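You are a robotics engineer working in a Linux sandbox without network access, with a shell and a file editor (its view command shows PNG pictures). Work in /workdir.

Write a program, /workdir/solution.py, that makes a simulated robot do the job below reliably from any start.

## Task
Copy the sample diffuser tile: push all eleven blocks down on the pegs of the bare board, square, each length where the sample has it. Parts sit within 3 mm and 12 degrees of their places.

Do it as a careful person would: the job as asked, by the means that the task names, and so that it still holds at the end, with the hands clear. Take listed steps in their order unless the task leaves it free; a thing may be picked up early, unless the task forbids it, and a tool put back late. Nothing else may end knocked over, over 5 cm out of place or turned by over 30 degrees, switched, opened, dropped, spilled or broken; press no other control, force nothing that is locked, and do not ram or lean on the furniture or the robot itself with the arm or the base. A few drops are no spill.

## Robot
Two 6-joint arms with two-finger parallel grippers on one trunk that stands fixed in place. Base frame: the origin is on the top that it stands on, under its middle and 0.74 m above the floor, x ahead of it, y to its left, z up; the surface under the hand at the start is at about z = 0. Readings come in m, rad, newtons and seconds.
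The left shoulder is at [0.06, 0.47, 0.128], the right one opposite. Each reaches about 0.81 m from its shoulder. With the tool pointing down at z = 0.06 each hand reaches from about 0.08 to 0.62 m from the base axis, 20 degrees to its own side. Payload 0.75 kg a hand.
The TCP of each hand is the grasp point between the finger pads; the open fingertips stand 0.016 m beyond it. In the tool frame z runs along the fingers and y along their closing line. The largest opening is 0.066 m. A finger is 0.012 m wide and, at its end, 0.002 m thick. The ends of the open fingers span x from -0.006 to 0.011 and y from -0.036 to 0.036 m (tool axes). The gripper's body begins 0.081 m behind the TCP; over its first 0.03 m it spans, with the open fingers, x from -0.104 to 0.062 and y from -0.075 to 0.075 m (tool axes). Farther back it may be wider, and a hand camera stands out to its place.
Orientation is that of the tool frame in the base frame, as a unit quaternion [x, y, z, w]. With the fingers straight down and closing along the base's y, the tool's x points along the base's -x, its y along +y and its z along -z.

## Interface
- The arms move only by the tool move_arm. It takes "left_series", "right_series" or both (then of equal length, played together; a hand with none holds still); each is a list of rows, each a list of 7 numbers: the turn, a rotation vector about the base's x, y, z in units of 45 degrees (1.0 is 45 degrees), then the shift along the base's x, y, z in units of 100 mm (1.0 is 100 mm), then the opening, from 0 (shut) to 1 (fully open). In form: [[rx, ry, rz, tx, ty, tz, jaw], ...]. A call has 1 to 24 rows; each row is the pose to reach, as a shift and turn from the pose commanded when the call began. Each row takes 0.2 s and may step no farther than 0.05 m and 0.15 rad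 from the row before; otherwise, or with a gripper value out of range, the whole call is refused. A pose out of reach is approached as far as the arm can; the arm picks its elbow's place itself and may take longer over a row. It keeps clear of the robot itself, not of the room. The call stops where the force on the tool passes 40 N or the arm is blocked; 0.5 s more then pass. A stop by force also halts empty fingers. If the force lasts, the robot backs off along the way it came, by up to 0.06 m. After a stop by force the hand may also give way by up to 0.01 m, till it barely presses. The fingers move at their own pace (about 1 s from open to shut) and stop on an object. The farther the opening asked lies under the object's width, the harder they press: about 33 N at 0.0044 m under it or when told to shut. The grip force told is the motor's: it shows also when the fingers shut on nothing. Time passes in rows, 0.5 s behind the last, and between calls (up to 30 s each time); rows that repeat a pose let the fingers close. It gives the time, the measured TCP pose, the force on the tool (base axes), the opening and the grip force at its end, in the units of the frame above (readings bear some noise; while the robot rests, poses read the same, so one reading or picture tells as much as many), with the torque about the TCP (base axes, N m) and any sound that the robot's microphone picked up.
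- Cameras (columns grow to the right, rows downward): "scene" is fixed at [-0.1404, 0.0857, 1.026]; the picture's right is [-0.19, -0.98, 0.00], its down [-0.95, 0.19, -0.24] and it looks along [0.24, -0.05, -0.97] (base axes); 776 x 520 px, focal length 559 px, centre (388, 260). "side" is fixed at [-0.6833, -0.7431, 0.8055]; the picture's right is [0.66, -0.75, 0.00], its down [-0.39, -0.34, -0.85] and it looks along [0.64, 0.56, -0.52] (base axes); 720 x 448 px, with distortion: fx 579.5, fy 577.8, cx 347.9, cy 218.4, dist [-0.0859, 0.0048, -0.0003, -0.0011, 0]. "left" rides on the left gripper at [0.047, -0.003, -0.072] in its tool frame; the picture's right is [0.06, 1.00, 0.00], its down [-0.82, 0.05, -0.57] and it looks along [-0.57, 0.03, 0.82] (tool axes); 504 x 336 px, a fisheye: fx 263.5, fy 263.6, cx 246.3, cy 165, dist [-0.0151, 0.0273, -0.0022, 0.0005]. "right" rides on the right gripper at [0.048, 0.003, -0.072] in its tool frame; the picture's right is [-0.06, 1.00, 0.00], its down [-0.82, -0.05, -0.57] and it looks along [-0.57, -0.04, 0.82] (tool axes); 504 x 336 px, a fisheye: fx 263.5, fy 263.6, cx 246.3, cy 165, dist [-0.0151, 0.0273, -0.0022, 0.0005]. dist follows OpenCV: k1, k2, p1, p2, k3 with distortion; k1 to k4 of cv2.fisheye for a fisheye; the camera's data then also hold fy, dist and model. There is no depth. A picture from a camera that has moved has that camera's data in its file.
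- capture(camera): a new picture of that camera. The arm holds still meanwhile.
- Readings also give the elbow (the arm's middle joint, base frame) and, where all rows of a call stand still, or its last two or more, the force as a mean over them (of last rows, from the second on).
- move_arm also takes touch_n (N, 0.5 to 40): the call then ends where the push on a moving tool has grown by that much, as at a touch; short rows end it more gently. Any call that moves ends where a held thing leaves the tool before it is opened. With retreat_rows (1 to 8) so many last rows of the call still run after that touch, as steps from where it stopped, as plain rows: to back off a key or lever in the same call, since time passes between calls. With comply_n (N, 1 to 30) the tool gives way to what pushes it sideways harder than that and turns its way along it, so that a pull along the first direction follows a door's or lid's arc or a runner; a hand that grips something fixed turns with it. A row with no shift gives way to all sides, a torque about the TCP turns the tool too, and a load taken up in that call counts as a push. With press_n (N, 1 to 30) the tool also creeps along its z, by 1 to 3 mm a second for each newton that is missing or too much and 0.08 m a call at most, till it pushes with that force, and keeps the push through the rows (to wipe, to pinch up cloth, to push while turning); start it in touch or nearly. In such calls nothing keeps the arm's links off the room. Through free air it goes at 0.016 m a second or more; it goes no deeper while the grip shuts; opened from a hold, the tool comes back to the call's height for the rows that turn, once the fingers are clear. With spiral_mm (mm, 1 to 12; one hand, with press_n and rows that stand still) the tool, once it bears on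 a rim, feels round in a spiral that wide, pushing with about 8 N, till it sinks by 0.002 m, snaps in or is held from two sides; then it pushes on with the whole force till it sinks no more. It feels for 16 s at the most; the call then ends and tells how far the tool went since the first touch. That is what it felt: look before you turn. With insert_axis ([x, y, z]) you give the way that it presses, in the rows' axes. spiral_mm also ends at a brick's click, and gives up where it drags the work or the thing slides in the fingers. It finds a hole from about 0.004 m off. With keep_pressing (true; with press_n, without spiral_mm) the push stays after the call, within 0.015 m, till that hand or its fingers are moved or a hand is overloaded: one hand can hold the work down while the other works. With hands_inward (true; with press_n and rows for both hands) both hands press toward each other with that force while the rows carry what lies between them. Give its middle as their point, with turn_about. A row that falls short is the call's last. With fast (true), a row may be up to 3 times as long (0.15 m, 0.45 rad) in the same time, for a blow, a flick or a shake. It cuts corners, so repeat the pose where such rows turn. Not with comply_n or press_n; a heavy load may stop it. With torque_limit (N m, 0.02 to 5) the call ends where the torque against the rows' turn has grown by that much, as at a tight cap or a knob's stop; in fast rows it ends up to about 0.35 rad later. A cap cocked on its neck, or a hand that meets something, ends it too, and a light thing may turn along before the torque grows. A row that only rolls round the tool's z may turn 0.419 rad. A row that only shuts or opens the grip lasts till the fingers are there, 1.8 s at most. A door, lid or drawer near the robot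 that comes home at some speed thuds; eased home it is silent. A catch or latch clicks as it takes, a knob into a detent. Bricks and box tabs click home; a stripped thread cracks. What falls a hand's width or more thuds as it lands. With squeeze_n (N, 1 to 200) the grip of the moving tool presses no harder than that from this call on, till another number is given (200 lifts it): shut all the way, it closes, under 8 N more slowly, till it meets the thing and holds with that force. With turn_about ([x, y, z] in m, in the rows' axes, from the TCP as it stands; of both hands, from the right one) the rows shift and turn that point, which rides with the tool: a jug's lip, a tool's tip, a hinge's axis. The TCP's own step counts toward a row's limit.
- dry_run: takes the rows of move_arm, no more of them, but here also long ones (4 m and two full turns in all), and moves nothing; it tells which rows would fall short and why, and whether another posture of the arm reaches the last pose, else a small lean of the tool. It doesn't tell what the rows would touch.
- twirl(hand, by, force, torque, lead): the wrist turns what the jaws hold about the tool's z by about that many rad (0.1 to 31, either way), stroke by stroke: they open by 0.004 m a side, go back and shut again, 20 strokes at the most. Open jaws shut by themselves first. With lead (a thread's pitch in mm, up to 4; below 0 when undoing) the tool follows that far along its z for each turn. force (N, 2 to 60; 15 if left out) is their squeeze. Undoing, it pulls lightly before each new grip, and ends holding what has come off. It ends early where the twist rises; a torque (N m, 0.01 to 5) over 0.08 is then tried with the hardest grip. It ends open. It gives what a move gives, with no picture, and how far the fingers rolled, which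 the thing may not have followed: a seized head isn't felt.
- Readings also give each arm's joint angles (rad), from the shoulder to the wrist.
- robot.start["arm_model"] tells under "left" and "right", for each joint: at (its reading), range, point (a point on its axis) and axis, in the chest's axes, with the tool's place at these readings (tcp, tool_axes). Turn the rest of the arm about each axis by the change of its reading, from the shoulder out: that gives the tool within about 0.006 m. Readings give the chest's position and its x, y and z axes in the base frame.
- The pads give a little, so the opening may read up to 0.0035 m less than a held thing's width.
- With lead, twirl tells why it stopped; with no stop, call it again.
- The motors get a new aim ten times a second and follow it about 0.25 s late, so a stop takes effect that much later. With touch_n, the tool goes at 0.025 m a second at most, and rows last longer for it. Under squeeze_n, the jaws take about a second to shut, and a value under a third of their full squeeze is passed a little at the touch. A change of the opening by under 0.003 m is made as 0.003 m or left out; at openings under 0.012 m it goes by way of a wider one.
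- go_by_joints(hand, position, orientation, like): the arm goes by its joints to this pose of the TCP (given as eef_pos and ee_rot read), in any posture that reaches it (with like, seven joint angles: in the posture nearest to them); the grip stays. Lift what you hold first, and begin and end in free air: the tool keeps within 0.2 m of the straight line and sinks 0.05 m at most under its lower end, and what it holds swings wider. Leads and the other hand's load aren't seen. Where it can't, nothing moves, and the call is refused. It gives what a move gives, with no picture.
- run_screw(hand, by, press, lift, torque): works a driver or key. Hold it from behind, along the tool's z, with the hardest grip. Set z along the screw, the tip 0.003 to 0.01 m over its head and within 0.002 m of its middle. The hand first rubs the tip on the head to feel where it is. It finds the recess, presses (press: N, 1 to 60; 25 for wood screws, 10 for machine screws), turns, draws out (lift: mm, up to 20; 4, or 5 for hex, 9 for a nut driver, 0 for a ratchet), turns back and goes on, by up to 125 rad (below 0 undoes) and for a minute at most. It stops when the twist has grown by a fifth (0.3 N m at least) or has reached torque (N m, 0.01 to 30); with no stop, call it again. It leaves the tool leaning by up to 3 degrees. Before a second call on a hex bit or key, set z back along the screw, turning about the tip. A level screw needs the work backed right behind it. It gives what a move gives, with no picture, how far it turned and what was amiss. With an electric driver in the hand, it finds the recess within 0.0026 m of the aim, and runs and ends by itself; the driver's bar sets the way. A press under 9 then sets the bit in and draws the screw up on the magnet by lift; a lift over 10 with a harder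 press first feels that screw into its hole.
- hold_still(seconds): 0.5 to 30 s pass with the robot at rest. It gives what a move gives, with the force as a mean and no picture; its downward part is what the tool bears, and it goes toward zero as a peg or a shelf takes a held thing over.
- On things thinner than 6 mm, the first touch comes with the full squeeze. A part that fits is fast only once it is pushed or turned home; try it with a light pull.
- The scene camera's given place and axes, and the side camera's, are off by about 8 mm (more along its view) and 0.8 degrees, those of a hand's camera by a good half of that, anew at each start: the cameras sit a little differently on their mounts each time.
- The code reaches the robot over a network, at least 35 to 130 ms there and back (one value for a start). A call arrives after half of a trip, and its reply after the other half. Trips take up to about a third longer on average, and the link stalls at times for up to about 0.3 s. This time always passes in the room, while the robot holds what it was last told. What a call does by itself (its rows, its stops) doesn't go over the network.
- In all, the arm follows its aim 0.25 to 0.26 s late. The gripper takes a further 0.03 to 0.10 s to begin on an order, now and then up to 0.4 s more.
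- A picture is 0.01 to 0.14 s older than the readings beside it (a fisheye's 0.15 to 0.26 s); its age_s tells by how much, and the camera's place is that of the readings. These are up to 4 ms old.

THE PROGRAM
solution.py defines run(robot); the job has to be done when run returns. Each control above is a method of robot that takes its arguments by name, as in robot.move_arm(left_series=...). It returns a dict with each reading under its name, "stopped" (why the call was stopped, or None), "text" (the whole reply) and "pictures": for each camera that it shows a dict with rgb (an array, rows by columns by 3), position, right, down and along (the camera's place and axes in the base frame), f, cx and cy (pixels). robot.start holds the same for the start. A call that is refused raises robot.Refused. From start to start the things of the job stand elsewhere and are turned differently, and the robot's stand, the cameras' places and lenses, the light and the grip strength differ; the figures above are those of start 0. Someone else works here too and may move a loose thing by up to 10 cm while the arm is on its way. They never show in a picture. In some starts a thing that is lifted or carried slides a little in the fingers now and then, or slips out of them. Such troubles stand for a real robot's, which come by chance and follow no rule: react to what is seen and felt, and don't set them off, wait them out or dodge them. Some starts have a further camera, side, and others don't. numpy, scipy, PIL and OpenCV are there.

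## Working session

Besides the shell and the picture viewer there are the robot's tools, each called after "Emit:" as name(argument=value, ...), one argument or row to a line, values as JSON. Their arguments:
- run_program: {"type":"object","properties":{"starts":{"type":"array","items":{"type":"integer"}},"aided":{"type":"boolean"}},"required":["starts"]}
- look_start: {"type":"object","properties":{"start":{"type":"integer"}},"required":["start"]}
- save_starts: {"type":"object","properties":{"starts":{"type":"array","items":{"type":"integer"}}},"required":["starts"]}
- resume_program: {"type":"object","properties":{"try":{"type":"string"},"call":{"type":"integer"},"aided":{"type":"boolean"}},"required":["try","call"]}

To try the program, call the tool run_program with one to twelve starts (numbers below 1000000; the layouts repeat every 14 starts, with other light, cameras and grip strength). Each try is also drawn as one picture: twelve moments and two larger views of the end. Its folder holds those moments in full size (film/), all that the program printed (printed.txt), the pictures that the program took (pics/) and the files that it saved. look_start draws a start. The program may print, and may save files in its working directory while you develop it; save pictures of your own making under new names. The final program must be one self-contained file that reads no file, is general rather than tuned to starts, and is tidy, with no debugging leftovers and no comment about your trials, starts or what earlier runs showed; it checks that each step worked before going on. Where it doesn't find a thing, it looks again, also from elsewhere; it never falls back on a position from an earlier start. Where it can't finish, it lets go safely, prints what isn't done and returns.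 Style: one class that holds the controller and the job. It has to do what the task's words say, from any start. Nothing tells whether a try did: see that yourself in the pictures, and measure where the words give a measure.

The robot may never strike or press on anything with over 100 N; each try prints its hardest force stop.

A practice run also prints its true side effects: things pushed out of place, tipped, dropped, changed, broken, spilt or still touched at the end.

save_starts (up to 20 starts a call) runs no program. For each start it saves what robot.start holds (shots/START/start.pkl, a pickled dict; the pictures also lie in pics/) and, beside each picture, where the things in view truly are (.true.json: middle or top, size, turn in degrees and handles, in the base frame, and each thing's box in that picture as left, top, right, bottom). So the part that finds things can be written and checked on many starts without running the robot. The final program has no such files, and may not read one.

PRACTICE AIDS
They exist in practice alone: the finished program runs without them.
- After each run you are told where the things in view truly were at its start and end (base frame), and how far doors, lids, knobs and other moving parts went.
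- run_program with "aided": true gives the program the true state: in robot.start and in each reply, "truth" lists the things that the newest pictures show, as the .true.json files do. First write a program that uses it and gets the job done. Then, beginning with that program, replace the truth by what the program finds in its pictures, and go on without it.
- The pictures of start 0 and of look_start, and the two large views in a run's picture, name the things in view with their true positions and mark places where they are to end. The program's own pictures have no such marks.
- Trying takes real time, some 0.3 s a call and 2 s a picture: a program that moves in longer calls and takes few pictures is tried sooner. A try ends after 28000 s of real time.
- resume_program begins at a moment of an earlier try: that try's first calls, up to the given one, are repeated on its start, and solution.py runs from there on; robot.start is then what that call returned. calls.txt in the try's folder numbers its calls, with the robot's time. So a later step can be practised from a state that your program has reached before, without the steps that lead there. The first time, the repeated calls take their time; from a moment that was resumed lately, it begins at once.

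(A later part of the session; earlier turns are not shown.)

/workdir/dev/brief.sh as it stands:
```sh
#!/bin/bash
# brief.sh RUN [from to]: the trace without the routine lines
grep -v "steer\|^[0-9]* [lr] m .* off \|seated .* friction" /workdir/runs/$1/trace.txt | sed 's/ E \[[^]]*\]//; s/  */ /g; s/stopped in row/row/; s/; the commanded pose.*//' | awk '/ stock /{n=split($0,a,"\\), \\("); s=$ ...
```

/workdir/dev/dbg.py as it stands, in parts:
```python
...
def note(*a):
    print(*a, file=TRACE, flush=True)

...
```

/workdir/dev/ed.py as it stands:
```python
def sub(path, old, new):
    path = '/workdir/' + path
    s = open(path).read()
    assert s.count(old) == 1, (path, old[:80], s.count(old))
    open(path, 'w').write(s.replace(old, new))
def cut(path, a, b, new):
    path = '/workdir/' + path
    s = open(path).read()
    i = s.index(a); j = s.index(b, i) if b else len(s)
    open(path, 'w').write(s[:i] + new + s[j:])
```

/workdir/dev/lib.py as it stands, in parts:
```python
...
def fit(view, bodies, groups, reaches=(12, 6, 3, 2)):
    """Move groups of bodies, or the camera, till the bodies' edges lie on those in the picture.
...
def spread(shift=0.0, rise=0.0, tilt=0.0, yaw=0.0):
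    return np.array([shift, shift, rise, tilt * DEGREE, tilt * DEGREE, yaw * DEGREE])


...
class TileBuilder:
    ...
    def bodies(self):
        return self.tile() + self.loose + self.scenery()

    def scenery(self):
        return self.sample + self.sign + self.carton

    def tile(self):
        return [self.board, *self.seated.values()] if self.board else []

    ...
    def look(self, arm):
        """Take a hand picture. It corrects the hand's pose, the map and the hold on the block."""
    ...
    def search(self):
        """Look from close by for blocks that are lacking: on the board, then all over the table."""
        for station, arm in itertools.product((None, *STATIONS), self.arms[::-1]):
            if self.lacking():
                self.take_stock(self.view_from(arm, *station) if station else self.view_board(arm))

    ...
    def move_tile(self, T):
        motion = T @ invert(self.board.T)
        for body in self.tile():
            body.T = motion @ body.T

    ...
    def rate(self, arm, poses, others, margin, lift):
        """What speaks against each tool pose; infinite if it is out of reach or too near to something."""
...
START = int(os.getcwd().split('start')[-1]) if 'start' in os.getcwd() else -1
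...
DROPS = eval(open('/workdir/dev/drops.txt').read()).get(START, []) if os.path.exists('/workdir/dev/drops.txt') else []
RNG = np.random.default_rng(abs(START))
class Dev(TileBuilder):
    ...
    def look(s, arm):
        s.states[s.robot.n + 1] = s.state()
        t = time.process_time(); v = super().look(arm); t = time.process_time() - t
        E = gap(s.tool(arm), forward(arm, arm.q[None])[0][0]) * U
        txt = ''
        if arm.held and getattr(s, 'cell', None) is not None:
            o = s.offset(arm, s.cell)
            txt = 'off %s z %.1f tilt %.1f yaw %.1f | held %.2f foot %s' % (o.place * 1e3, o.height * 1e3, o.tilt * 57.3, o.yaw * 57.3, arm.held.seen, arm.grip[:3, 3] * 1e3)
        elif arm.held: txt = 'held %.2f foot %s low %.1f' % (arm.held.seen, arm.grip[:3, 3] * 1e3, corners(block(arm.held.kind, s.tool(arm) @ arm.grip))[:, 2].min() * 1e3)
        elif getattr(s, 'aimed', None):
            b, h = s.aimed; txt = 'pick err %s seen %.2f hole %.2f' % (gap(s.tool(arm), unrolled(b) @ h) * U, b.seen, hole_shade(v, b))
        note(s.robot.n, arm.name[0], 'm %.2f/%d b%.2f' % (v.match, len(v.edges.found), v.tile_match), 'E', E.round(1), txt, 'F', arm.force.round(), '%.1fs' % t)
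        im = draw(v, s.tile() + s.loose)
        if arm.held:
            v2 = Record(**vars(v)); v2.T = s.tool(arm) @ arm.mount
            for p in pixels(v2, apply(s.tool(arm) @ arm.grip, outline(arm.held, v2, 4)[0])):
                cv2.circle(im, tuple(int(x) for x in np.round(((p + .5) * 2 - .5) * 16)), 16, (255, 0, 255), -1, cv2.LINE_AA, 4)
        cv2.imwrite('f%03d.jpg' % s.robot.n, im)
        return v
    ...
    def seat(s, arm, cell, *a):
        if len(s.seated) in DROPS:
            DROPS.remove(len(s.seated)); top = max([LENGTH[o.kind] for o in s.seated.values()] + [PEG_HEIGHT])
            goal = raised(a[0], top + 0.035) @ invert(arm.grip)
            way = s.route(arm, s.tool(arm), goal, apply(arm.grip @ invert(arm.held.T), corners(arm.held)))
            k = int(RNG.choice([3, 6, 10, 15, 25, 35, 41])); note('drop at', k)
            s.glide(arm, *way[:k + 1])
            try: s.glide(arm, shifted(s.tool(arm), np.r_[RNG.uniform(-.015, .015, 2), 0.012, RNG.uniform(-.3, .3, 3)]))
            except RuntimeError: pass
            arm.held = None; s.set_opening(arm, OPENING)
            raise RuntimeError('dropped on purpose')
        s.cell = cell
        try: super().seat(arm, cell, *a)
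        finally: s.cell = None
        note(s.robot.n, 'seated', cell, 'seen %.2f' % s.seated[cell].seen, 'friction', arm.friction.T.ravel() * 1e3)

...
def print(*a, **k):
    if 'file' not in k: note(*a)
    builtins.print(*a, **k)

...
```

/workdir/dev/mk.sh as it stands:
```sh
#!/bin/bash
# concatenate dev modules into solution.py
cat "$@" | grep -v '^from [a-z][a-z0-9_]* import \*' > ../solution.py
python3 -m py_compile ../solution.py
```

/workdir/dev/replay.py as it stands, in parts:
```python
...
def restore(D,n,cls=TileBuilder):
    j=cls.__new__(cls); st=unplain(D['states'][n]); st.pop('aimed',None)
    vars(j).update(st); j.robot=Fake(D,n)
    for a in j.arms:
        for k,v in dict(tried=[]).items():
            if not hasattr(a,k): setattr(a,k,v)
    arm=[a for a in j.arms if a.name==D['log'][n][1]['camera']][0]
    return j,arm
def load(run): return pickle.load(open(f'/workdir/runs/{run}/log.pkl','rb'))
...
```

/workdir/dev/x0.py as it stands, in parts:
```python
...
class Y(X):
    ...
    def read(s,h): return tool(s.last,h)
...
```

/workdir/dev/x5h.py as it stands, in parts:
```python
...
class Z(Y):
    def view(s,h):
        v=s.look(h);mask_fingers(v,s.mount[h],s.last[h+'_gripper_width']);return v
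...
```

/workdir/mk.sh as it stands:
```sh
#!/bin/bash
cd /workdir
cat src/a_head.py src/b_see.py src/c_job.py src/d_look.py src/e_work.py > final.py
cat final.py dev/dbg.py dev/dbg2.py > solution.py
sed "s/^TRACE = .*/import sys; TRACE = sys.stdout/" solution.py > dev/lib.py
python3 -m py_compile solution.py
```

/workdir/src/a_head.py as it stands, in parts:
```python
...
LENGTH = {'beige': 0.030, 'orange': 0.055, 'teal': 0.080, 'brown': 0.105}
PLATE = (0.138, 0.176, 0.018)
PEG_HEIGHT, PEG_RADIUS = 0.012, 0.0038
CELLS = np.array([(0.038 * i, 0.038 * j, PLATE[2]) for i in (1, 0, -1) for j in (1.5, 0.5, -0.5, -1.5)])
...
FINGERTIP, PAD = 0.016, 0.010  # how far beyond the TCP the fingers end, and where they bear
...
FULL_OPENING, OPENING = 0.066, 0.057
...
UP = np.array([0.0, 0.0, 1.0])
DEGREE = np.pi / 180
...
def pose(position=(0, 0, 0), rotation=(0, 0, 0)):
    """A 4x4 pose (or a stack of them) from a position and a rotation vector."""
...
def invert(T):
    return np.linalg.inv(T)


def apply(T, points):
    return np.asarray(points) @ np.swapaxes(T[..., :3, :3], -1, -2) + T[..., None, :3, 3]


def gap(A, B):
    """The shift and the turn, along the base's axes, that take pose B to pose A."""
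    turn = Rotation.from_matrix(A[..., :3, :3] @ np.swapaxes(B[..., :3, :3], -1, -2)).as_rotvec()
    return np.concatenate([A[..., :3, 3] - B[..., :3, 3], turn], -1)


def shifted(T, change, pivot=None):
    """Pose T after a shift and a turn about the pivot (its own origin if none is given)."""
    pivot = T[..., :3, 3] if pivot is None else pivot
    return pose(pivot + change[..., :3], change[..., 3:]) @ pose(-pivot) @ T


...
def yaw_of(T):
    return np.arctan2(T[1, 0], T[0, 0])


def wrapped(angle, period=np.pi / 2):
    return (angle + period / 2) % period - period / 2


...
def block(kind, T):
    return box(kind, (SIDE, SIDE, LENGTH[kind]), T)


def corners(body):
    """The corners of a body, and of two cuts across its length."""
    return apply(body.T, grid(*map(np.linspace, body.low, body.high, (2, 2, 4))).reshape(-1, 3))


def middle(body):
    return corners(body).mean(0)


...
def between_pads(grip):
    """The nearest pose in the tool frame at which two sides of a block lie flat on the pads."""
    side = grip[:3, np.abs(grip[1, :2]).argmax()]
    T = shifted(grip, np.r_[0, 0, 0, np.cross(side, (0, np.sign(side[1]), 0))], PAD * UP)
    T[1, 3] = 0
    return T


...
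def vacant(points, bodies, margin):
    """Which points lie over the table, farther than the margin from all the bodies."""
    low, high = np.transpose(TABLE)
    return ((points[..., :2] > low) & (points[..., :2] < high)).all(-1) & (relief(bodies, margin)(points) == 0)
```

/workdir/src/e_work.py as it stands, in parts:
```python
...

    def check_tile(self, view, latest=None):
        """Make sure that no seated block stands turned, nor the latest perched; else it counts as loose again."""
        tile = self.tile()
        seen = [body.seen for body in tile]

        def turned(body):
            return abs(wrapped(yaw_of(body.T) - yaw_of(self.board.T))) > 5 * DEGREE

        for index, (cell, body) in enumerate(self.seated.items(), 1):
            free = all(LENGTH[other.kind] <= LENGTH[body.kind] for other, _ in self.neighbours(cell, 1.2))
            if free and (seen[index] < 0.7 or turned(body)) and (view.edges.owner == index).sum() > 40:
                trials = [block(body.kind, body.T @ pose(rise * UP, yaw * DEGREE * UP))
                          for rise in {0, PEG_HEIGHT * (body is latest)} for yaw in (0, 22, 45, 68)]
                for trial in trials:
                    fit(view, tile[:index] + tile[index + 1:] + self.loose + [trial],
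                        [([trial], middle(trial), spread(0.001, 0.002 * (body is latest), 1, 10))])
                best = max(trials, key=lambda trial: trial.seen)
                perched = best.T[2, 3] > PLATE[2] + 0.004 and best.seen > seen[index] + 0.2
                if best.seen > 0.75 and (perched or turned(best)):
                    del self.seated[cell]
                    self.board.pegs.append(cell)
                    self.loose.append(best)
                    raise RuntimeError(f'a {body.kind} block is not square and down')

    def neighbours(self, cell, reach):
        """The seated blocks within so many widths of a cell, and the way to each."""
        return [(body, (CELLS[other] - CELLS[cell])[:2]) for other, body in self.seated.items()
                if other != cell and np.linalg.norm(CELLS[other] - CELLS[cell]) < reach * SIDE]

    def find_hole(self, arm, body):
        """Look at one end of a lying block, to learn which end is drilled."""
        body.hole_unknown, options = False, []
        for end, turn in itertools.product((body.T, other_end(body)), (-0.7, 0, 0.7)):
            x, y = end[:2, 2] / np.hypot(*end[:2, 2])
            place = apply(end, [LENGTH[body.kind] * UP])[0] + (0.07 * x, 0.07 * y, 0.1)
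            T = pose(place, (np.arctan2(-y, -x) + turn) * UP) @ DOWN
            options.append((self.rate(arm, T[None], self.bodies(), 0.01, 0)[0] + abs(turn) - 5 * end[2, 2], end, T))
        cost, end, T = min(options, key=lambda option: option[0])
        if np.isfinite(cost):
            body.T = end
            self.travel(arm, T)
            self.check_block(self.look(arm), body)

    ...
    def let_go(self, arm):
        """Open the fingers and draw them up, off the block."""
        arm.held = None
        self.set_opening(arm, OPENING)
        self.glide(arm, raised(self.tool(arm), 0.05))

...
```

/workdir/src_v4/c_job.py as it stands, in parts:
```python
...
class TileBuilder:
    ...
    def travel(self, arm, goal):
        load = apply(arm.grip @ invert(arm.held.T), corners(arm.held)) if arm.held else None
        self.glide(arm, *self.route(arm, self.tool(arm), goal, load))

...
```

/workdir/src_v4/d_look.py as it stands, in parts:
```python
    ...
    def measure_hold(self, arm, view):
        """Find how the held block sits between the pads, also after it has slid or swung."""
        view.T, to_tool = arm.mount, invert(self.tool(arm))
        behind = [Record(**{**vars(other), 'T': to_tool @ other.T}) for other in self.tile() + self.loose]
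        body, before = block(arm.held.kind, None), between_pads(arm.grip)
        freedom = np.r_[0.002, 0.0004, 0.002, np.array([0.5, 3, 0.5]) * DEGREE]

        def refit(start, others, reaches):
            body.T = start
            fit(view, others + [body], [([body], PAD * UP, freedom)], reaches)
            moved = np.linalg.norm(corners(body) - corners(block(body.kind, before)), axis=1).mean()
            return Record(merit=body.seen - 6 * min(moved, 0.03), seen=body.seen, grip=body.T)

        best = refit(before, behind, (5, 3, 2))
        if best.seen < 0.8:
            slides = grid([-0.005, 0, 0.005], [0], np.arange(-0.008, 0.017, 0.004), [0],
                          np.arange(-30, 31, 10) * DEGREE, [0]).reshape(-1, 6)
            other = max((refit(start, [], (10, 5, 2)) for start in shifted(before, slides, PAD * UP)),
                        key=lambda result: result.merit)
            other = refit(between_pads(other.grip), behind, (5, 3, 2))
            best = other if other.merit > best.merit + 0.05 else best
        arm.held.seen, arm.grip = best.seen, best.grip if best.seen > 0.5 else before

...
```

View /workdir/tmp/m1.jpg

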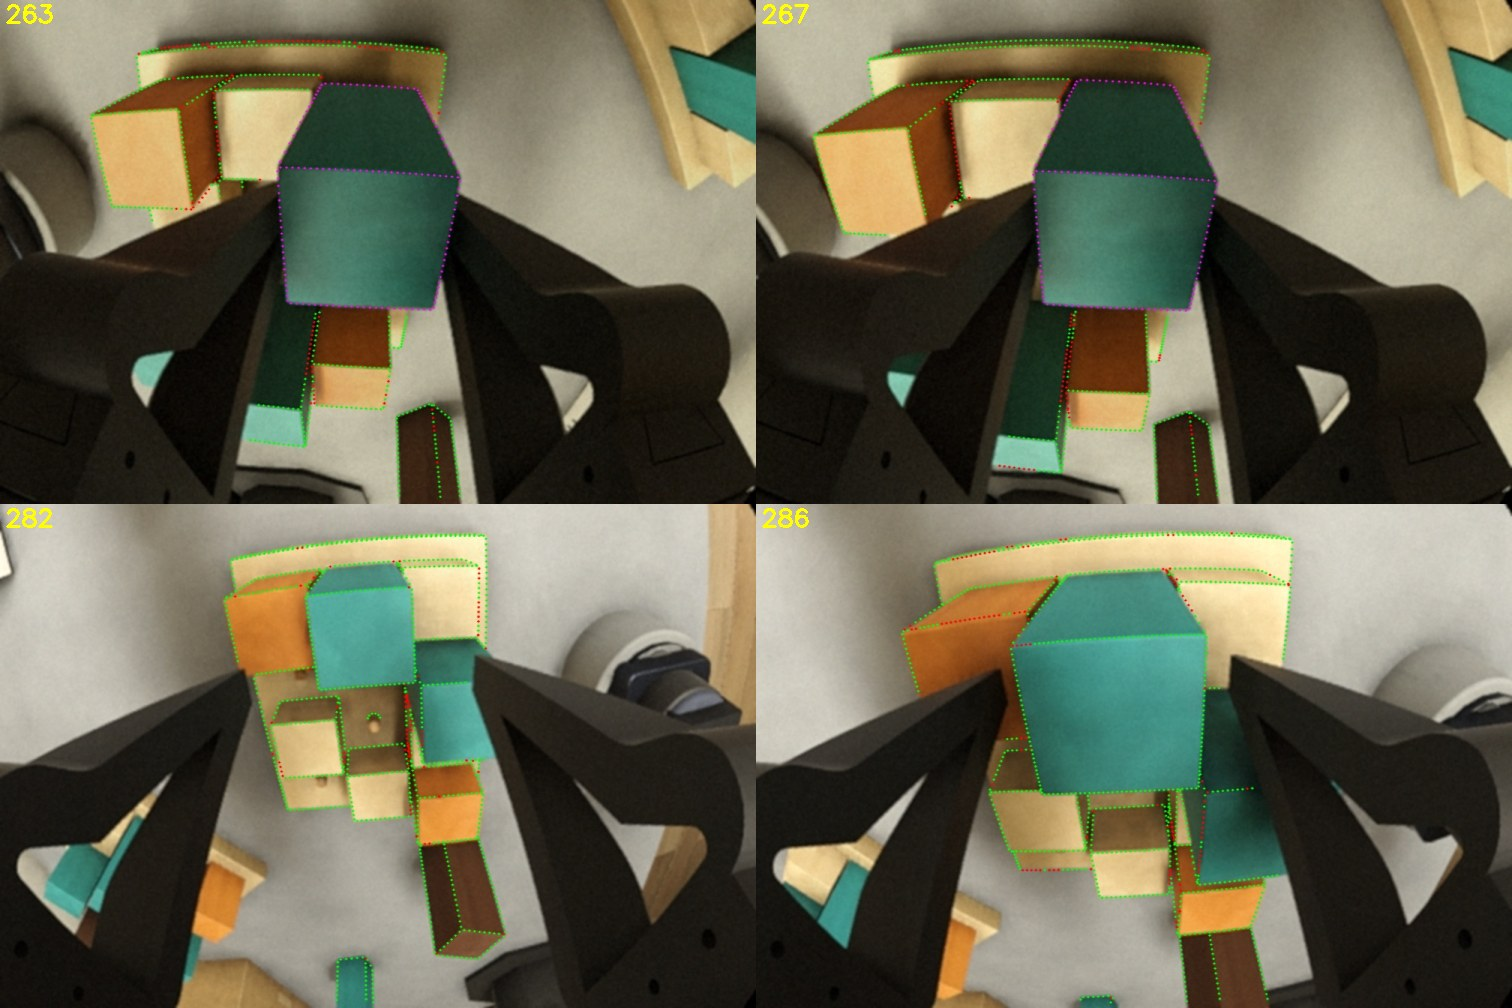

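View /workdir/tmp/m.jpg

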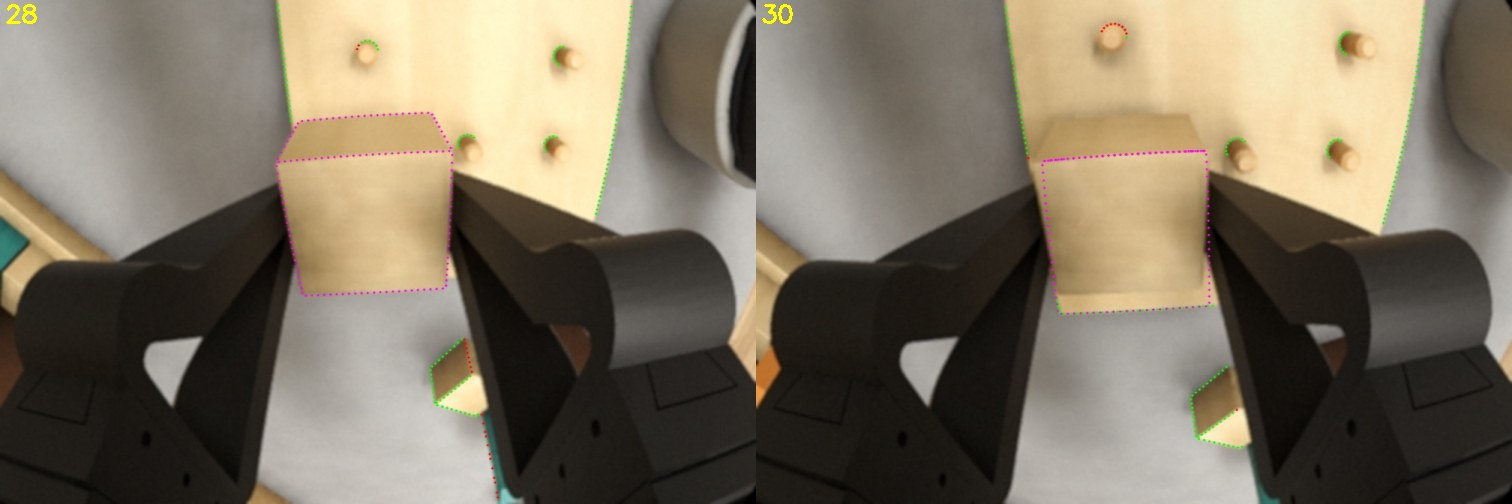

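```bash
cd /workdir/dev && cat > t60.py <<'EOF'
from replay import *
D=load('030_start63'); 
for n in (255,257,259,261,263,265,267):
    j,arm=restore(D,n); v=j.look(arm); tile=j.tile()
    builtins.print(n,[(c,int((v.edges.owner==i).sum()),round(b.seen,2),round(wrapped(yaw_of(b.T)-yaw_of(j.board.T))/DEGREE,1)) for i,(c,b) in enumerate(j.seated.items(),1)])
index=list(j.seated).index(7)+1; body=j.seated[7]
for yaw in (0,22,45,68):
    t=block(body.kind,body.T@pose(rotation=yaw*DEGREE*UP)); e=fit(v,tile[:index]+tile[index+1:]+j.loose+[t],[([t],middle(t),spread(.001,0,1,10))])
    builtins.print(yaw,t.seen,wrapped(yaw_of(t.T)-yaw_of(j.board.T))/DEGREE,(e.owner==e.owner.max()).sum())
t=block(body.kind,j.board.T@pose(CELLS[7])); e=fit(v,tile[:index]+tile[index+1:]+j.loose+[t],[([t],middle(t),spread(.0005,0,0,1))])
builtins.print('sq',t.seen,wrapped(yaw_of(t.T)-yaw_of(j.board.T))/DEGREE,(e.owner==e.owner.max()).sum())
EOF
python3 t60.py
cat > t61.py <<'EOF'
import re,glob,numpy as np
tot=0
for f in sorted(glob.glob('/workdir/runs/02[0-9]_*/trace.txt')+glob.glob('/workdir/runs/03*/trace.txt')):
    prev=None;L=[]
    for l in open(f):
        if 'gripped' in l: prev=None
        m=re.search(r'held ([\d.]+) foot \[([^\]]*)\]',l)
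        if m:
            p=np.array(m[2].split(),float);tot+=1
            if prev is not None and np.linalg.norm(p-prev)>4: L.append('%s:%s>%s/%s'%(l.split()[0],prev.round().astype(int),p.round().astype(int),m[1]))
            prev=p
    if L: print(f.split('/')[3],' '.join(L))
print(tot)
EOF
python3 t61.py | cut -c1-260
```

```text
255 [(1, 0, np.float64(0.0), np.float64(-0.6)), (4, 52, np.float64(0.87), np.float64(0.3)), (11, 0, np.float64(0.0), np.float64(-0.6)), (9, 35, np.float64(0.86), np.float64(0.1)), (3, 0, np.float64(0.0), np.float64(0.2)), (8, 77, np.float64(0.91), np.float64(0.0)), (10, 8, np.float64(0.44), np.float64(-0.8)), (7, 12, np.float64(0.75), np.float64(-0.1))]
257 [(1, 0, np.float64(0.0), np.float64(-0.6)), (4, 45, np.float64(0.96), np.float64(0.2)), (11, 0, np.float64(0.0), np.float64(-0.6)), (9, 10, np.float64(0.62), np.float64(0.1)), (3, 49, np.float64(0.86), np.float64(0.2)), (8, 105, np.float64(0.93), np.float64(-0.1)), (10, 0, np.float64(0.0), np.float64(-0.8)), (7, 57, np.float64(0.84), np.float64(-0.3))]
259 [(1, 0, np.float64(0.0), np.float64(-0.6)), (4, 66, np.float64(0.98), np.float64(-0.0)), (11, 0, np.float64(0.0), np.float64(-0.6)), (9, 17, np.float64(1.0), np.float64(0.0)), (3, 58, np.float64(0.86), np.float64(-0.1)), (8, 119, np.float64(0.91), np.float64(0.1)), (10, 0, np.float64(0.0), np.float64(-0.8)), (7, 54, np.float64(0.83), np.float64(-0.5))]
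261 [(1, 0, np.float64(0.0), np.float64(-0.6)), (4, 70, np.float64(0.96), np.float64(0.2)), (11, 0, np.float64(0.0), np.float64(-0.6)), (9, 14, np.float64(0.88), np.float64(0.1)), (3, 64, np.float64(0.84), np.float64(-0.1)), (8, 123, np.float64(0.93), np.float64(0.1)), (10, 0, np.float64(0.0), np.float64(-0.8)), (7, 56, np.float64(0.79), np.float64(-0.4))]
263 [(1, 0, np.float64(0.0), np.float64(-0.6)), (4, 73, np.float64(0.96), np.float64(0.1)), (11, 0, np.float64(0.0), np.float64(-0.6)), (9, 10, np.float64(0.62), np.float64(0.0)), (3, 71, np.float64(0.9), np.float64(-0.2)), (8, 130, np.float64(0.93), np.float64(0.1)), (10, 0, np.float64(0.0), np.float64(-0.8)), (7, 62, np.float64(0.77), np.float64(-0.4))]
265 [(1, 0, np.float64(0.0), np.float64(-0.6)), (4, 70, np.float64(0.97), np.float64(-0.1)), (11, 0, np.float64(0.0), np.float64(-0.6)), (9, 6, np.float64(0.38), np.float64(0.1)), (3, 76, np.float64(0.84), np.float64(-0.0)), (8, 129, np.float64(0.95), np.float64(-0.1)), (10, 0, np.float64(0.0), np.float64(-0.8)), (7, 68, np.float64(0.71), np.float64(-0.3))]
267 [(1, 0, np.float64(0.0), np.float64(-0.6)), (4, 77, np.float64(0.91), np.float64(-0.1)), (11, 0, np.float64(0.0), np.float64(-0.6)), (9, 3, np.float64(0.19), np.float64(0.1)), (3, 83, np.float64(0.8), np.float64(0.2)), (8, 127, np.float64(0.95), np.float64(-0.0)), (10, 0, np.float64(0.0), np.float64(-0.8)), (7, 72, np.float64(0.61), np.float64(-0.4))]
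0 0.631578947368421 -0.3748294116996875 76
22 0.32857142857142857 17.753919505324735 70
45 0.2535211267605634 36.22358122874936 71
68 0.7948717948717948 -7.380076071177551 39
sq 0.6164383561643836 -0.39198226052408863 73
020_start1 65:[-2  0 24]>[-5 -1 27]/0.78 67:[-5 -1 27]>[-10   0  29]/0.78 69:[-10   0  29]>[-2  0 24]/0.90
020_start14 416:[  1  -1 104]>[  5   0 104]/0.83
021_start7 236:[ 2  0 25]>[ 6  0 24]/0.73 246:[ 5  0 25]>[-3 -2 29]/0.59
021_start8 438:[19  0 99]>[24 -1 98]/0.77
023_start13 343:[23 -1 97]>[28 -1 95]/0.91
023_start5 356:[23  0 97]>[27  0 96]/0.86
023_start7 65:[ 0  0 25]>[ 1  0 21]/0.95
024_start25 152:[34  0 31]>[38  2 14]/0.99
025_start20 92:[-2  0 25]>[-1  0 20]/0.87
025_start24 335:[ 19   1 100]>[25 -1 98]/0.89
025_start26 349:[ 0  0 99]>[ 4  0 98]/0.82
025_start31 99:[ 4  0 26]>[ 4  0 21]/0.93 153:[-1  0 50]>[-1  0 45]/0.96 272:[-2  0 76]>[ 1  0 71]/0.98 304:[-1  0 99]>[ 3  0 98]/0.98 345:[21  0 99]>[26 -1 96]/0.88
025_start35 330:[19  0 97]>[23  1 96]/0.83
025_start39 380:[-4  0 49]>[-20   0  40]/1.00
028_start20 74:[-1  0 26]>[ 0  0 21]/0.86
028_start22 83:[ 6  0 15]>[ 1  0 13]/0.86 142:[-3  0 24]>[-4  0 19]/0.88
028_start33 722:[-4  0 25]>[-9  0 19]/0.85
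029_start22 580:[15  0 72]>[19  0 71]/0.95
030_start54 30:[-1  0 25]>[-13   0  23]/0.93 35:[-13   0  23]>[-1  0 26]/1.00
030_start58 270:[-2  0 75]>[-2  0 79]/0.99
030_start59 355:[ 20  -1 100]>[24 -1 98]/0.84
030_start60 351:[19  0 97]>[23  0 96]/0.87
030_start61 33:[ 1  0 25]>[ 1  0 19]/0.96 58:[ 3  0 24]>[ 3  0 19]/0.89
030_start63 240:[-2  0 74]>[-2 -1 69]/0.94 371:[ -1  -1 100]>[ 3  0 99]/0.96 412:[20  0 97]>[25  0 96]/0.87
030_start64 365:[21  1 97]>[25  1 96]/0.85
5013
```

```bash
cd /workdir/dev && cat > t62.py <<'EOF'
from replay import *
import lib
orig=lib.fit
def spy(view,bodies,groups,reaches=(12,6,3,2)):
    e=orig(view,bodies,groups,reaches)
    if reaches==(5,3,2):
        k=e.owner==len(bodies)-1
        builtins.print('   fit',bodies[-1].T[:3,3]*1e3,'seen %.2f'%bodies[-1].seen,'found',e.found[k].sum(),'of',k.sum(),'others',e.found[~k].sum(),(~k).sum())
    return e
lib.fit=spy
for run,ns in (('030_start54',(28,30,35)),('025_start39',(380,)),('024_start25',(152,)),('021_start7',(246,)),('020_start1',(65,67,69)),('028_start33',(722,))):
    D=load(run)
    for n in ns:
        builtins.print(run,n)
        try:
            j,arm=restore(D,n); v=j.look(arm)
        except Exception as e: builtins.print(repr(e))
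EOF
python3 t62.py
```

```text
030_start54 28
   fit [-0.95 -0.2  25.27] seen 0.98 found 127 of 130 others 134 156
030_start54 30
   fit [-1.04 -0.01 25.27] seen 0.74 found 96 of 130 others 180 190
   fit [-12.65   0.47  22.82] seen 0.93 found 111 of 119 others 164 183
030_start54 35
   fit [-13.28   0.28  24.71] seen 0.47 found 40 of 85 others 0 0
   fit [-0.74 -0.26 25.5 ] seen 1.00 found 131 of 131 others 0 0
025_start39 380
AttributeError("'types.SimpleNamespace' object has no attribute 'tumbled'")
024_start25 152
AttributeError("'types.SimpleNamespace' object has no attribute 'tumbled'")
021_start7 246
AttributeError("'types.SimpleNamespace' object has no attribute 'tumbled'")
020_start1 65
AttributeError("'types.SimpleNamespace' object has no attribute 'tumbled'")
020_start1 67
AttributeError("'types.SimpleNamespace' object has no attribute 'tumbled'")
020_start1 69
AttributeError("'types.SimpleNamespace' object has no attribute 'tumbled'")
028_start33 722
   fit [-5.02  0.13 25.84] seen 0.12 found 16 of 128 others 43 206
   fit [-9.43  0.21 18.77] seen 0.85 found 114 of 134 others 45 210
```

```bash
cd /workdir/dev && python3 - <<'EOF'
from ed import *
sub('dev/replay.py',"    arm=[a for a in j.arms if a.name==","    for b in j.tile()+j.loose+[a.held for a in j.arms if a.held]:\n        if not hasattr(b,'tumbled'): b.tumbled=False\n    arm=[a for a in j.arms if a.name==")
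EOF
cat > t63.py <<'EOF'
from replay import *
import lib,re
orig=lib.fit; LOG=[]
def spy(view,bodies,groups,reaches=(12,6,3,2)):
    e=orig(view,bodies,groups,reaches)
    if reaches==(5,3,2):
        k=e.owner==len(bodies)-1
        LOG.append((bodies[-1].T[:3,3]*1e3,bodies[-1].seen,e.found[k].sum(),k.sum(),e.found[~k].sum()))
    return e
lib.fit=spy
def one(run):
    ns=[int(l.split()[0]) for l in open(f'../runs/{run}/trace.txt') if (m:=re.search(r'held .* ([\d.]+)s$',l)) and float(m[1])>0.6]
    out=[]
    if not ns: return out
    D=load(run)
    for n in ns:
        LOG.clear()
        try: j,arm=restore(D,n); j.look(arm)
        except Exception as e: out.append(f'{run} {n} {e!r}'); continue
        if len(LOG)==2:
            a,b=LOG; d=np.linalg.norm(a[0]-b[0])
            if d>1.5: out.append('%s %d %s d %.1f seen %.2f>%.2f n %d/%d>%d/%d tot %+d'%(run,n,arm.held.kind,d,a[1],b[1],a[2],a[3],b[2],b[3],b[2]+b[4]-a[2]-a[4]))
    return out
from multiprocessing import Pool
cv2.setNumThreads(1)
runs=[os.path.basename(p) for p in sorted(glob.glob('../runs/02[3-9]_*')+glob.glob('../runs/03*'))]
with Pool(2) as p:
    for o in p.imap(one,runs):
        for l in o: builtins.print(l)
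EOF
timeout 570 python3 t63.py > ../tmp/t63.txt; wc -l ../tmp/t63.txt; awk '{split($7,a,">"); if (a[2]-a[1]>0.03) print}' ../tmp/t63.txt | head -70
```

```text
14 ../tmp/t63.txt
023_start4 44 beige d 2.0 seen 0.36>0.95 n 53/147>134/141 tot +84
023_start5 23 beige d 1.6 seen 0.44>0.96 n 64/145>134/139 tot +70
024_start25 152 orange d 13.5 seen 0.22>0.99 n 29/129>123/124 tot +94
025_start20 92 beige d 2.9 seen 0.60>0.87 n 57/95>112/129 tot +55
025_start24 335 brown d 2.2 seen 0.75>0.89 n 100/134>117/131 tot +17
025_start26 349 brown d 2.3 seen 0.67>0.82 n 96/143>115/140 tot +18
025_start31 99 beige d 4.8 seen 0.24>0.93 n 29/119>138/148 tot +109
025_start31 210 teal d 12.3 seen 0.62>0.67 n 73/117>85/127 tot +11
025_start31 345 brown d 2.3 seen 0.78>0.88 n 102/130>115/130 tot +11
025_start39 193 beige d 19.9 seen 0.39>0.93 n 62/158>130/140 tot +103
025_start39 380 orange d 17.9 seen 0.12>1.00 n 19/157>123/123 tot +112
025_start39 420 orange d 1.6 seen 0.63>1.00 n 65/103>103/103 tot +38
026_start42 309 beige d 13.3 seen 0.78>0.86 n 93/120>86/100 tot -40multiprocessing.pool.RemoteTraceback: 
"""
Traceback (most recent call last):
  File "/workdir/dev/t63.py", line 12, in one
    ns=[int(l.split()[0]) for l in open(f'../runs/{run}/trace.txt') if (m:=re.search(r'held .* ([\d.]+)s$',l)) and float(m[1])>0.6]
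                                   ~~~~^^^^^^^^^^^^^^^^^^^^^^^^^^^^
FileNotFoundError: [Errno 2] No such file or directory: '../runs/027_start3/trace.txt'
"""

The above exception was the direct cause of the following exception:

Traceback (most recent call last):
  File "/workdir/dev/t63.py", line 28, in <module>
    for o in p.imap(one,runs):
             ~~~~~~^^^^^^^^^^
FileNotFoundError: [Errno 2] No such file or directory: '../runs/027_start3/trace.txt'
```

```bash
cd /workdir && cat > tmp/e2.py <<'EOF'
import sys; sys.path.insert(0,'/workdir/dev')
from ed import *
sub('src/d_look.py','''            fit(view, others + [body], [([body], PAD * UP, freedom)], reaches)
            moved = np.linalg.norm(corners(body) - corners(block(body.kind, before)), axis=1).mean()
            return Record(merit=body.seen - 6 * min(moved, 0.03), seen=body.seen, grip=body.T)
''','''            edges = fit(view, others + [body], [([body], PAD * UP, freedom)], reaches)
            moved = np.linalg.norm(corners(body) - corners(block(body.kind, before)), axis=1).mean()
            return Record(merit=edges.found.sum() - 1500 * min(moved, 0.025), seen=body.seen, grip=body.T)
''')
sub('src/d_look.py','''            other = refit(between_pads(other.grip), behind, (5, 3, 2))
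            best = other if other.merit > best.merit + 0.05 else best
''','''            best = max(best, refit(between_pads(other.grip), behind, (5, 3, 2)), key=lambda result: result.merit)
''')
cut('src/e_work.py','    def check_tile(self, view, latest=None):','    def neighbours(','''    def check_tile(self, view, latest=None):
        """Make sure that no seated block stands turned, nor the latest perched; else it counts as loose again."""
        tile = self.tile()
        seen = [body.seen for body in tile]

        def amiss(body):
            T = invert(self.board.T) @ body.T
            return abs(wrapped(yaw_of(T))) > 5 * DEGREE or T[2, 3] > PLATE[2] + 0.004

        def merit(trial, others):
            freedom = spread(0.001, 0.002 * (trial.T[2, 3] > PLATE[2] + 0.004), 1, 10)
            return fit(view, others + [trial], [([trial], middle(trial), freedom)]).found.sum()

        for index, (cell, body) in enumerate(self.seated.items(), 1):
            free = all(LENGTH[other.kind] <= LENGTH[body.kind] for other, _ in self.neighbours(cell, 1.2))
            if free and (seen[index] < 0.7 or amiss(body)) and (view.edges.owner == index).sum() > 80:
                trials = [block(body.kind, body.T @ pose(rise * UP, yaw * DEGREE * UP))
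                          for rise in {0, PEG_HEIGHT * (body is latest)} for yaw in (0, 22, 45, 68)]
                best = max(trials, key=lambda trial: merit(trial, tile[:index] + tile[index + 1:] + self.loose))
                if best.seen > 0.75 and amiss(best):
                    del self.seated[cell]
                    self.board.pegs.append(cell)
                    self.loose.append(best)
                    raise RuntimeError(f'a {body.kind} block is not square and down')

''')
sub('src/c_job.py','''                arm.held = None
                raise''','''                arm.held, arm.jaw = None, OPENING / FULL_OPENING
                raise''')
sub('src/e_work.py','''            body.T = end
            self.travel(arm, T)''','''            body.T = end
            arm.tried.append(T)
            self.travel(arm, T)''')
EOF
python3 tmp/e2.py && ./mk.sh && cd dev && python3 - <<'EOF'
from ed import *
sub('dev/t63.py',"glob.glob('../runs/03*'))]","glob.glob('../runs/03*')) if os.path.exists(p+'/trace.txt')]")
sub('dev/t63.py',"b[2]+b[4]-a[2]-a[4]))","b[2]+b[4]-a[2]-a[4])+' took '+('new' if np.allclose(arm.grip[:3,3]*1e3,b[0]) else 'old'))")
EOF
timeout 570 python3 t63.py > ../tmp/t63.txt; cat ../tmp/t63.txt | head -70
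```

```text
023_start4 44 beige d 2.0 seen 0.36>0.95 n 53/147>134/141 tot +84 took new
023_start5 23 beige d 1.6 seen 0.44>0.96 n 64/145>134/139 tot +70 took new
024_start25 152 orange d 18.6 seen 0.22>0.80 n 29/129>136/170 tot +107 took new
025_start20 92 beige d 2.9 seen 0.60>0.87 n 57/95>112/129 tot +55 took new
025_start24 335 brown d 2.2 seen 0.75>0.89 n 100/134>117/131 tot +17 took new
025_start26 349 brown d 2.3 seen 0.67>0.82 n 96/143>115/140 tot +18 took new
025_start31 99 beige d 4.8 seen 0.24>0.93 n 29/119>138/148 tot +109 took new
025_start31 345 brown d 2.3 seen 0.78>0.88 n 102/130>115/130 tot +11 took new
025_start39 193 beige d 19.9 seen 0.39>0.93 n 62/158>130/140 tot +103 took new
025_start39 380 orange d 8.5 seen 0.12>0.78 n 19/157>135/172 tot +116 took new
025_start39 420 orange d 1.5 seen 0.63>0.99 n 65/103>101/102 tot +36 took new
028_start20 74 beige d 4.2 seen 0.67>0.86 n 69/103>117/136 tot +48 took new
028_start22 83 beige d 5.9 seen 0.10>0.85 n 8/84>88/103 tot +88 took new
028_start22 142 beige d 3.0 seen 0.57>0.88 n 86/152>138/156 tot +52 took new
028_start22 154 beige d 1.9 seen 0.76>0.84 n 85/112>94/112 tot +9 took new
028_start33 146 beige d 2.4 seen 0.44>0.97 n 57/131>120/124 tot +77 took new
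028_start33 148 beige d 1.8 seen 0.42>0.94 n 54/128>82/87 tot +28 took new
028_start33 203 beige d 3.2 seen 0.37>0.92 n 52/139>87/95 tot +33 took new
028_start33 720 beige d 2.2 seen 0.53>0.89 n 68/128>115/129 tot +47 took new
028_start33 722 beige d 8.3 seen 0.12>0.85 n 16/128>114/134 tot +100 took new
030_start54 30 beige d 11.9 seen 0.74>0.93 n 96/130>111/119 tot -1 took old
030_start54 35 beige d 12.6 seen 0.47>1.00 n 40/85>131/131 tot +91 took new
030_start54 129 beige d 14.0 seen 0.11>0.93 n 14/128>109/117 tot +106 took new
030_start55 81 beige d 6.1 seen 0.79>0.90 n 101/128>110/122 tot +16 took new
030_start57 58 beige d 2.5 seen 0.79>0.69 n 113/143>100/145 tot -17 took old
030_start58 53 beige d 4.0 seen 0.75>0.78 n 110/147>114/147 tot +2 took old
030_start59 81 beige d 3.2 seen 0.47>0.99 n 68/145>153/154 tot +86 took new
030_start61 33 beige d 3.6 seen 0.57>0.96 n 65/115>144/150 tot +79 took new
030_start61 58 beige d 2.1 seen 0.65>0.89 n 60/92>110/123 tot +50 took new
030_start63 240 teal d 4.6 seen 0.30>0.94 n 37/122>109/116 tot +71 took new
030_start63 338 teal d 1.7 seen 0.53>0.67 n 78/148>103/153 tot +26 took new
030_start63 412 brown d 1.7 seen 0.70>0.87 n 112/160>142/164 tot +33 took new
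030_start64 365 brown d 1.5 seen 0.61>0.85 n 94/153>127/150 tot +33 took new
```

```bash
cd /workdir && cat > tmp/e3.py <<'EOF'
import sys; sys.path.insert(0,'/workdir/dev')
from ed import *
sub('src/d_look.py','''            edges = fit(view, others + [body], [([body], PAD * UP, freedom)], reaches)
''','''            found = fit(view, others + [body], [([body], PAD * UP, freedom)], reaches).found.sum()
''')
sub('src/d_look.py','''Record(merit=edges.found.sum() - 1500 * min(moved, 0.025), seen=body.seen, grip=body.T)''','''Record(merit=body.seen - 6 * min(moved, 0.03), seen=body.seen, found=found, grip=body.T)''')
sub('src/d_look.py','''            best = max(best, refit(between_pads(other.grip), behind, (5, 3, 2)), key=lambda result: result.merit)
''','''            other = refit(between_pads(other.grip), behind, (5, 3, 2))
            best = other if other.merit > best.merit + 0.05 and other.found > best.found + 10 else best
''')
EOF
python3 tmp/e3.py && ./mk.sh; dev/brief.sh 030_start64 | grep -v "pick err" | head -40; grep -c . runs/030_start64/trace.txt; grep "F \[" runs/030_start64/trace.txt | awk -F'F \\[' '{split($2,a,"]"); n=split(a[1],b," "); m=0; for(i=1;i<=n;i++){v=b[i]<0?-b[i]:b[i]; if(v>m)m=v}; if(m>14) print $0}' | cut -c1-190
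```

```text
5 stock 8: 'te', 276, 63, 40)]
7 l m 0.90/482 b0.95 F [-1. 4. -1.] 0.2s
10 r m 0.96/481 b0.96 F [-0. -3. -2.] 0.2s
12 r m 0.00/0 b0.00 F [-0. 1. -2.] 0.1s
15 l m 0.00/0 b0.00 F [ 0. -0. 2.] 0.1s
pattern te be br or be br - te or be te be scenery 17 carton [array([495., 405.])] mounts [array([-15.11, -0.29, 3.35]), array([ 0.28, -2.09, -1.96])]
18 r m 0.93/483 b0.98 F [-1. -2. -2.] 0.1s
18 stock 10: 'be', 135, 223, 15)]
21 l m 0.96/630 b0.97 F [-2. 5. -1.] 0.1s
21 stock 10: 'be', 135, 224, 15)]
24 r m 0.95/417 b0.98 F [-0. -3. -2.] 0.1s
24 stock 10: 'be', 135, 223, 15)]
27 l m 0.97/522 b0.99 F [-0. 3. -2.] 0.1s
27 stock 10: 'be', 135, 223, 15)]
30 r m 0.94/666 b0.97 F [-0. 2. 0.] 0.1s
30 stock 10: 'be', 135, 223, 15)]
33 l m 0.92/566 b1.00 F [ 1. -1. 1.] 0.1s
33 stock 11: 'or', 15, 107, 27)]
== move left beige [199.7 258.73] cell 1 cost 2.2 pitch 0 0.8s
38 stock 11: 'be', 250, 269, 15)]
Trouble: the beige block is not as it was
41 stock 11: 'be', 260, 266, 15)]
== move left beige [132.57 223.42] cell 1 cost 2.3 pitch 0 0.7s
49 gripped 0.0352 30.0
61 l m 0.91/523 b0.87 F [-1. 0. -2.] 0.1s
== move left beige [259.68 265.57] cell 4 cost 3.7 pitch 0 0.5s
69 gripped 0.0355 30.0
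87 l m 0.95/673 b0.95 F [-0. -0. -2.] 0.1s
== move right beige [ 188.96 -331.61] cell 11 cost 7.6 pitch 0 0.4s
96 gripped 0.0355 30.0
110 r m 0.97/758 b0.96 F [ 0. 1. -1.] 0.1s
== move right beige [ 7.97 -324.24] cell 9 cost 10.6 pitch 12 0.2s
118 gripped 0.0355 30.0
134 r m 0.98/792 b0.98 F [-0. -0. -2.] 0.1s
== move right orange [ 196. -199.36] cell 3 cost 0.2 pitch 0 0.4s
142 gripped 0.0349 29.3
160 r m 0.91/977 b0.90 F [ 0. -0. -2.] 0.2s
== move left orange [ 15.29 108.3 ] cell 8 cost 5.3 pitch 24 0.4s
169 gripped 0.0349 30.0
188 l m 0.94/462 b0.93 F [ 0. 1. -1.] 0.1s
280
57 l m 0.95/235 b0.93 E [ 2.3  5.5  3.5 -0.2  2.1  3.6] off [ 0.19 -0.32] z -0.4 tilt 0.1 yaw 0.4 | held 0.87 foot [-1.09  0.13 23.8 ] F [-1.  2. 15.] 0.1s
83 l m 0.97/348 b0.97 E [-1.9  1.1  3.1  0.1  1.2  3.5] off [ 0.16 -0.18] z 0.1 tilt 0.5 yaw -0.1 | held 0.92 foot [ 0.16  0.01 24.98] F [-2.  4. 17.] 0.1s
106 r m 0.99/472 b0.99 E [-0.9 -2.7  1.7 -0.6  0.4 -3.6] off [0.81 0.15] z -0.3 tilt 0.4 yaw -0.5 | held 0.89 foot [ 0.34 -0.25 25.12] F [ -2. -10.  24.] 0.1s
130 r m 0.93/520 b0.93 E [-1.7 -2.   2.  -1.   0.4 -3.5] off [0.08 0.1 ] z -0.0 tilt 0.4 yaw -0.4 | held 0.95 foot [-4.09 -0.11 23.99] F [ 0. -4. 20.] 0.1s
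156 r m 0.95/593 b0.95 E [ 3.2 -6.   1.2 -0.4  0.4 -3.8] off [0.62 0.72] z 0.0 tilt 0.3 yaw -0.4 | held 0.97 foot [-1.37 -0.37 49.08] F [-2. -8. 20.] 0.1s
184 l m 0.94/352 b0.93 E [5.2 1.1 3.8 1.1 2.1 2.4] off [-0.48  0.11] z -0.0 tilt 0.1 yaw 0.3 | held 0.96 foot [15.9  -0.54 44.96] F [ 1.  4. 16.] 0.1s
253 r m 0.96/538 b0.97 E [-2.9  2.7  1.1 -0.6  0.6 -4.4] off [0.85 0.19] z -0.2 tilt 0.3 yaw 0.2 | held 1.00 foot [-0.06  0.01 74.4 ] F [-4. -7. 20.] 0.1s
286 r m 0.94/473 b0.93 E [ 1.  -1.   1.  -0.7  0.6 -4.4] off [-0.31  0.85] z -0.3 tilt 0.5 yaw -0.0 | held 0.97 foot [ 0.01 -0.91 75.48] F [-2. -5. 21.] 0.1s
324 r m 0.93/460 b0.92 E [ 1.6 -1.   1.4 -0.3  0.9 -4.1] off [0.46 1.29] z -0.1 tilt 0.1 yaw 0.2 | held 0.90 foot [ 3.39  0.74 98.58] F [-2. -3. 19.] 1.5s
```

```bash
cd /workdir && grep -h "^pattern" runs/030_*/trace.txt runs/025_*/trace.txt | sed 's/array//g; s/  */ /g' | cut -c1-170; for s in 54 55 56 57 58 59 60 61 62 63 64 65; do grep -h "gripped" runs/030_start$s/trace.txt | awk '{printf "%s ", $3*1000} END{print $4}'; done
```

```text
pattern te be br or be br - te or be te be scenery 17 carton [([500., 410.])] mounts [([ 5.05, -3.71, -6.08]), ([-0.3 , 0.08, -7.05])]
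pattern te be br or be br - te or be te be scenery 17 carton [([505., 445.])] mounts [([-5.11, 0.8 , -7.29]), ([-10.89, 2.35, 1.87])]
pattern te be br or be br - te or be te be scenery 17 carton [([495., 395.])] mounts [([-7.78, 4.05, 5.62]), ([ 6.99, -0.26, -9.53])]
pattern te be br or be br - te or be te be scenery 17 carton [([495., 400.])] mounts [([-0.34, 1.72, 5.68]), ([-3.32, -2.6 , -3.41])]
pattern te be br or be br - te or be te be scenery 17 carton [([515., 455.])] mounts [([-6.58, -5.31, 5.75]), ([-2.58, 4.66, 2.05])]
pattern te be br or be br - te or be te be scenery 17 carton [([505., 400.])] mounts [([-5.98, 0.95, 0.04]), ([-7.22, -1.95, 3.28])]
pattern te be br or be br - te or be te be scenery 17 carton [([490., 400.])] mounts [([-5.4 , -0.27, 2.1 ]), ([-1.52, -1.69, -6.75])]
pattern te be br or be br - te or be te be scenery 17 carton [([495., 405.])] mounts [([-7.99, 2.89, -2.66]), ([-0.09, 0.49, -8.96])]
pattern te be br or be br - te or be te be scenery 17 carton [([500., 405.])] mounts [([-4.3 , 1.66, -6.62]), ([ 1.33, 0.79, -8.93])]
pattern te be br or be br - te or be te be scenery 17 carton [([515., 405.])] mounts [([ 0.71, 0.26, -4.28]), ([-7.42, 2.87, -1.19])]
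pattern te be br or be br - te or be te be scenery 17 carton [([495., 405.])] mounts [([-15.11, -0.29, 3.35]), ([ 0.28, -2.09, -1.96])]
pattern te be br or be br - te or be te be scenery 17 carton [([510., 415.])] mounts [([-5.21, -0.09, 2.34]), ([-5.94, 2.44, 1.43])]
pattern te be br or be br - te or be te be scenery 16 mounts [([ 0.48, -1.42, -10.72]), ([ 2.46, -3.06, 0.25])]
pattern te be br or be br - te or be te be scenery 16 mounts [([-1.23, -2.23, -2.11]), ([-7.22, 4.29, 6.6 ])]
pattern te be br or be br - te or be te be scenery 17 mounts [([-1.26, 5.69, -0.52]), ([-1.07, -0.27, -6.99])]
pattern te be br or be br - te or be te be scenery 17 mounts [([-9. , 0.23, 2.73]), ([-1.77, 0.99, -3.15])]
pattern te be br or be br - te or be te be scenery 17 mounts [([-5.73, -0.46, -5.47]), ([ 3.94, -4.27, -5.24])]
pattern te be br or be br - te or be te be scenery 17 mounts [([-5.78, 1.96, -0.84]), ([-0.38, -0.82, -4.09])]
pattern te be br or be br - te or be te be scenery 17 mounts [([ 2.57, -0.66, -12.59]), ([-7.95, 1.22, 2.67])]
pattern te be br or be br - te or be te be scenery 17 mounts [([ 0.04, -2.51, -2.19]), ([ 0.37, -4.79, -6.91])]
pattern te be br or be br - te or be te be scenery 17 mounts [([ 2.15, -1.54, -4.05]), ([-5.05, -1.19, 5.7 ])]
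pattern te be br or be br - te or be te be scenery 16 mounts [([-0.1 , -5.91, -1.04]), ([-1.45, 0.41, -1.98])]
pattern te be br or be br - te or be te be scenery 17 mounts [([ 2.28, 4.15, -10.92]), ([-4.7 , -0.78, -0.39])]
pattern te be br or be br - te or be te be scenery 17 mounts [([-12.08, 6.05, 6.54]), ([ 2.36, -4.67, -4.52])]
35.3 35.3 35.3 35.3 35.3 34.9 34.9 34.9 34.9 34.9 34.9 34.9 32.3
35.3 35.3 35.3 35.5 34.9 34.9 35.1 35.1 35.1 35.1 35.1 29.0
35.5 35.5 35 35.5 34.8 34.8 34.9 34.9 34.9 35 35 33.1
35.4 35.1 35.1 35.1 34.8 34.8 34.8 34.8 34.8 35.1 35.1 33.3
35.2 35.2 35.6 35.6 35.2 34.8 34.8 34.8 34.8 34.8 35.2 35.2 33.7
35.2 35.5 35.2 35.5 34.8 34.8 35.2 35.2 35.2 35.2 35.2 27.8
35.2 35.5 35.5 35.5 34.8 34.8 35.2 35.2 35.2 35.2 35.2 27.4
35.4 35.6 35.6 35.2 35 35 35.2 35.2 35.2 35.2 35.2 22.9
35.4 35.4 35.4 35.4 34.8 34.8 34.8 34.8 34.8 35.1 35.1 32.6
35.7 35.3 35.3 35.7 35.1 35.1 35.1 35.1 35.1 35.3 35.1 35.3 35.3 21.2
35.2 35.5 35.5 35.5 34.9 34.9 34.9 34.9 34.9 35.1 35.1 30.0
35.3 35.6 35.3 35.3 34.9 34.9 34.9 34.9 34.9 34.9 34.9 32.8
```

```bash
cd /workdir && python3 - <<'EOF'
import sys; sys.path.insert(0,'/workdir/dev')
from ed import *
sub('dev/dbg.py',"RNG = np.random","SHIFTS = eval(open('/workdir/dev/shifts.txt').read()).get(START, []) if os.path.exists('/workdir/dev/shifts.txt') else []\nRNG = np.random")
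sub('dev/dbg.py',"RNG.choice([3, 6, 10, 15, 25, 35, 41])","RNG.choice([1, 2, 3, 4, 6, 10, 15, 25])")
sub('dev/dbg.py',"""        s.cell = cell
        try: super().seat""","""        if len(s.seated) in SHIFTS:
            SHIFTS.remove(len(s.seated)); old = s.board.T
            for _ in range(200):
                r, w = RNG.uniform(.015, .1), RNG.uniform(0, 6.3)
                s.move_tile(shifted(old, np.r_[r * np.cos(w), r * np.sin(w), 0, 0, 0, RNG.uniform(-.3, .3)]))
                t = s.board.T @ invert(old) @ a[0]
                if vacant(apply(s.board.T, CELLS), s.loose + s.scenery(), 0.035).all() and np.isfinite(s.rate(arm, (t @ invert(arm.grip))[None], s.bodies(), .001, .05)[0]):
                    a = (t,); note('shift', gap(s.board.T, old) * U); break
                s.move_tile(old)
        s.cell = cell
        try: super().seat""")
EOF
echo "{0:[3,7],1:[0,5,9],2:[1,6,10],3:[2,4,8]}" > dev/shifts.txt
echo "{4:[0,4,6,8,9],5:[1,3,5,7,10],6:[2,4,7,9,10],7:[0,5,6,8,9],8:[1,2,4,7,10],9:[3,5,6,8,9]}" > dev/drops.txt
./mk.sh
```

```text
Traceback (most recent call last):
  File "<stdin>", line 3, in <module>
  File "/workdir/dev/ed.py", line 4, in sub
    assert s.count(old) == 1, (path, old[:80], s.count(old))
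           ^^^^^^^^^^^^^^^^^
AssertionError: ('/workdir/dev/dbg.py', 'RNG = np.random', 0)
```

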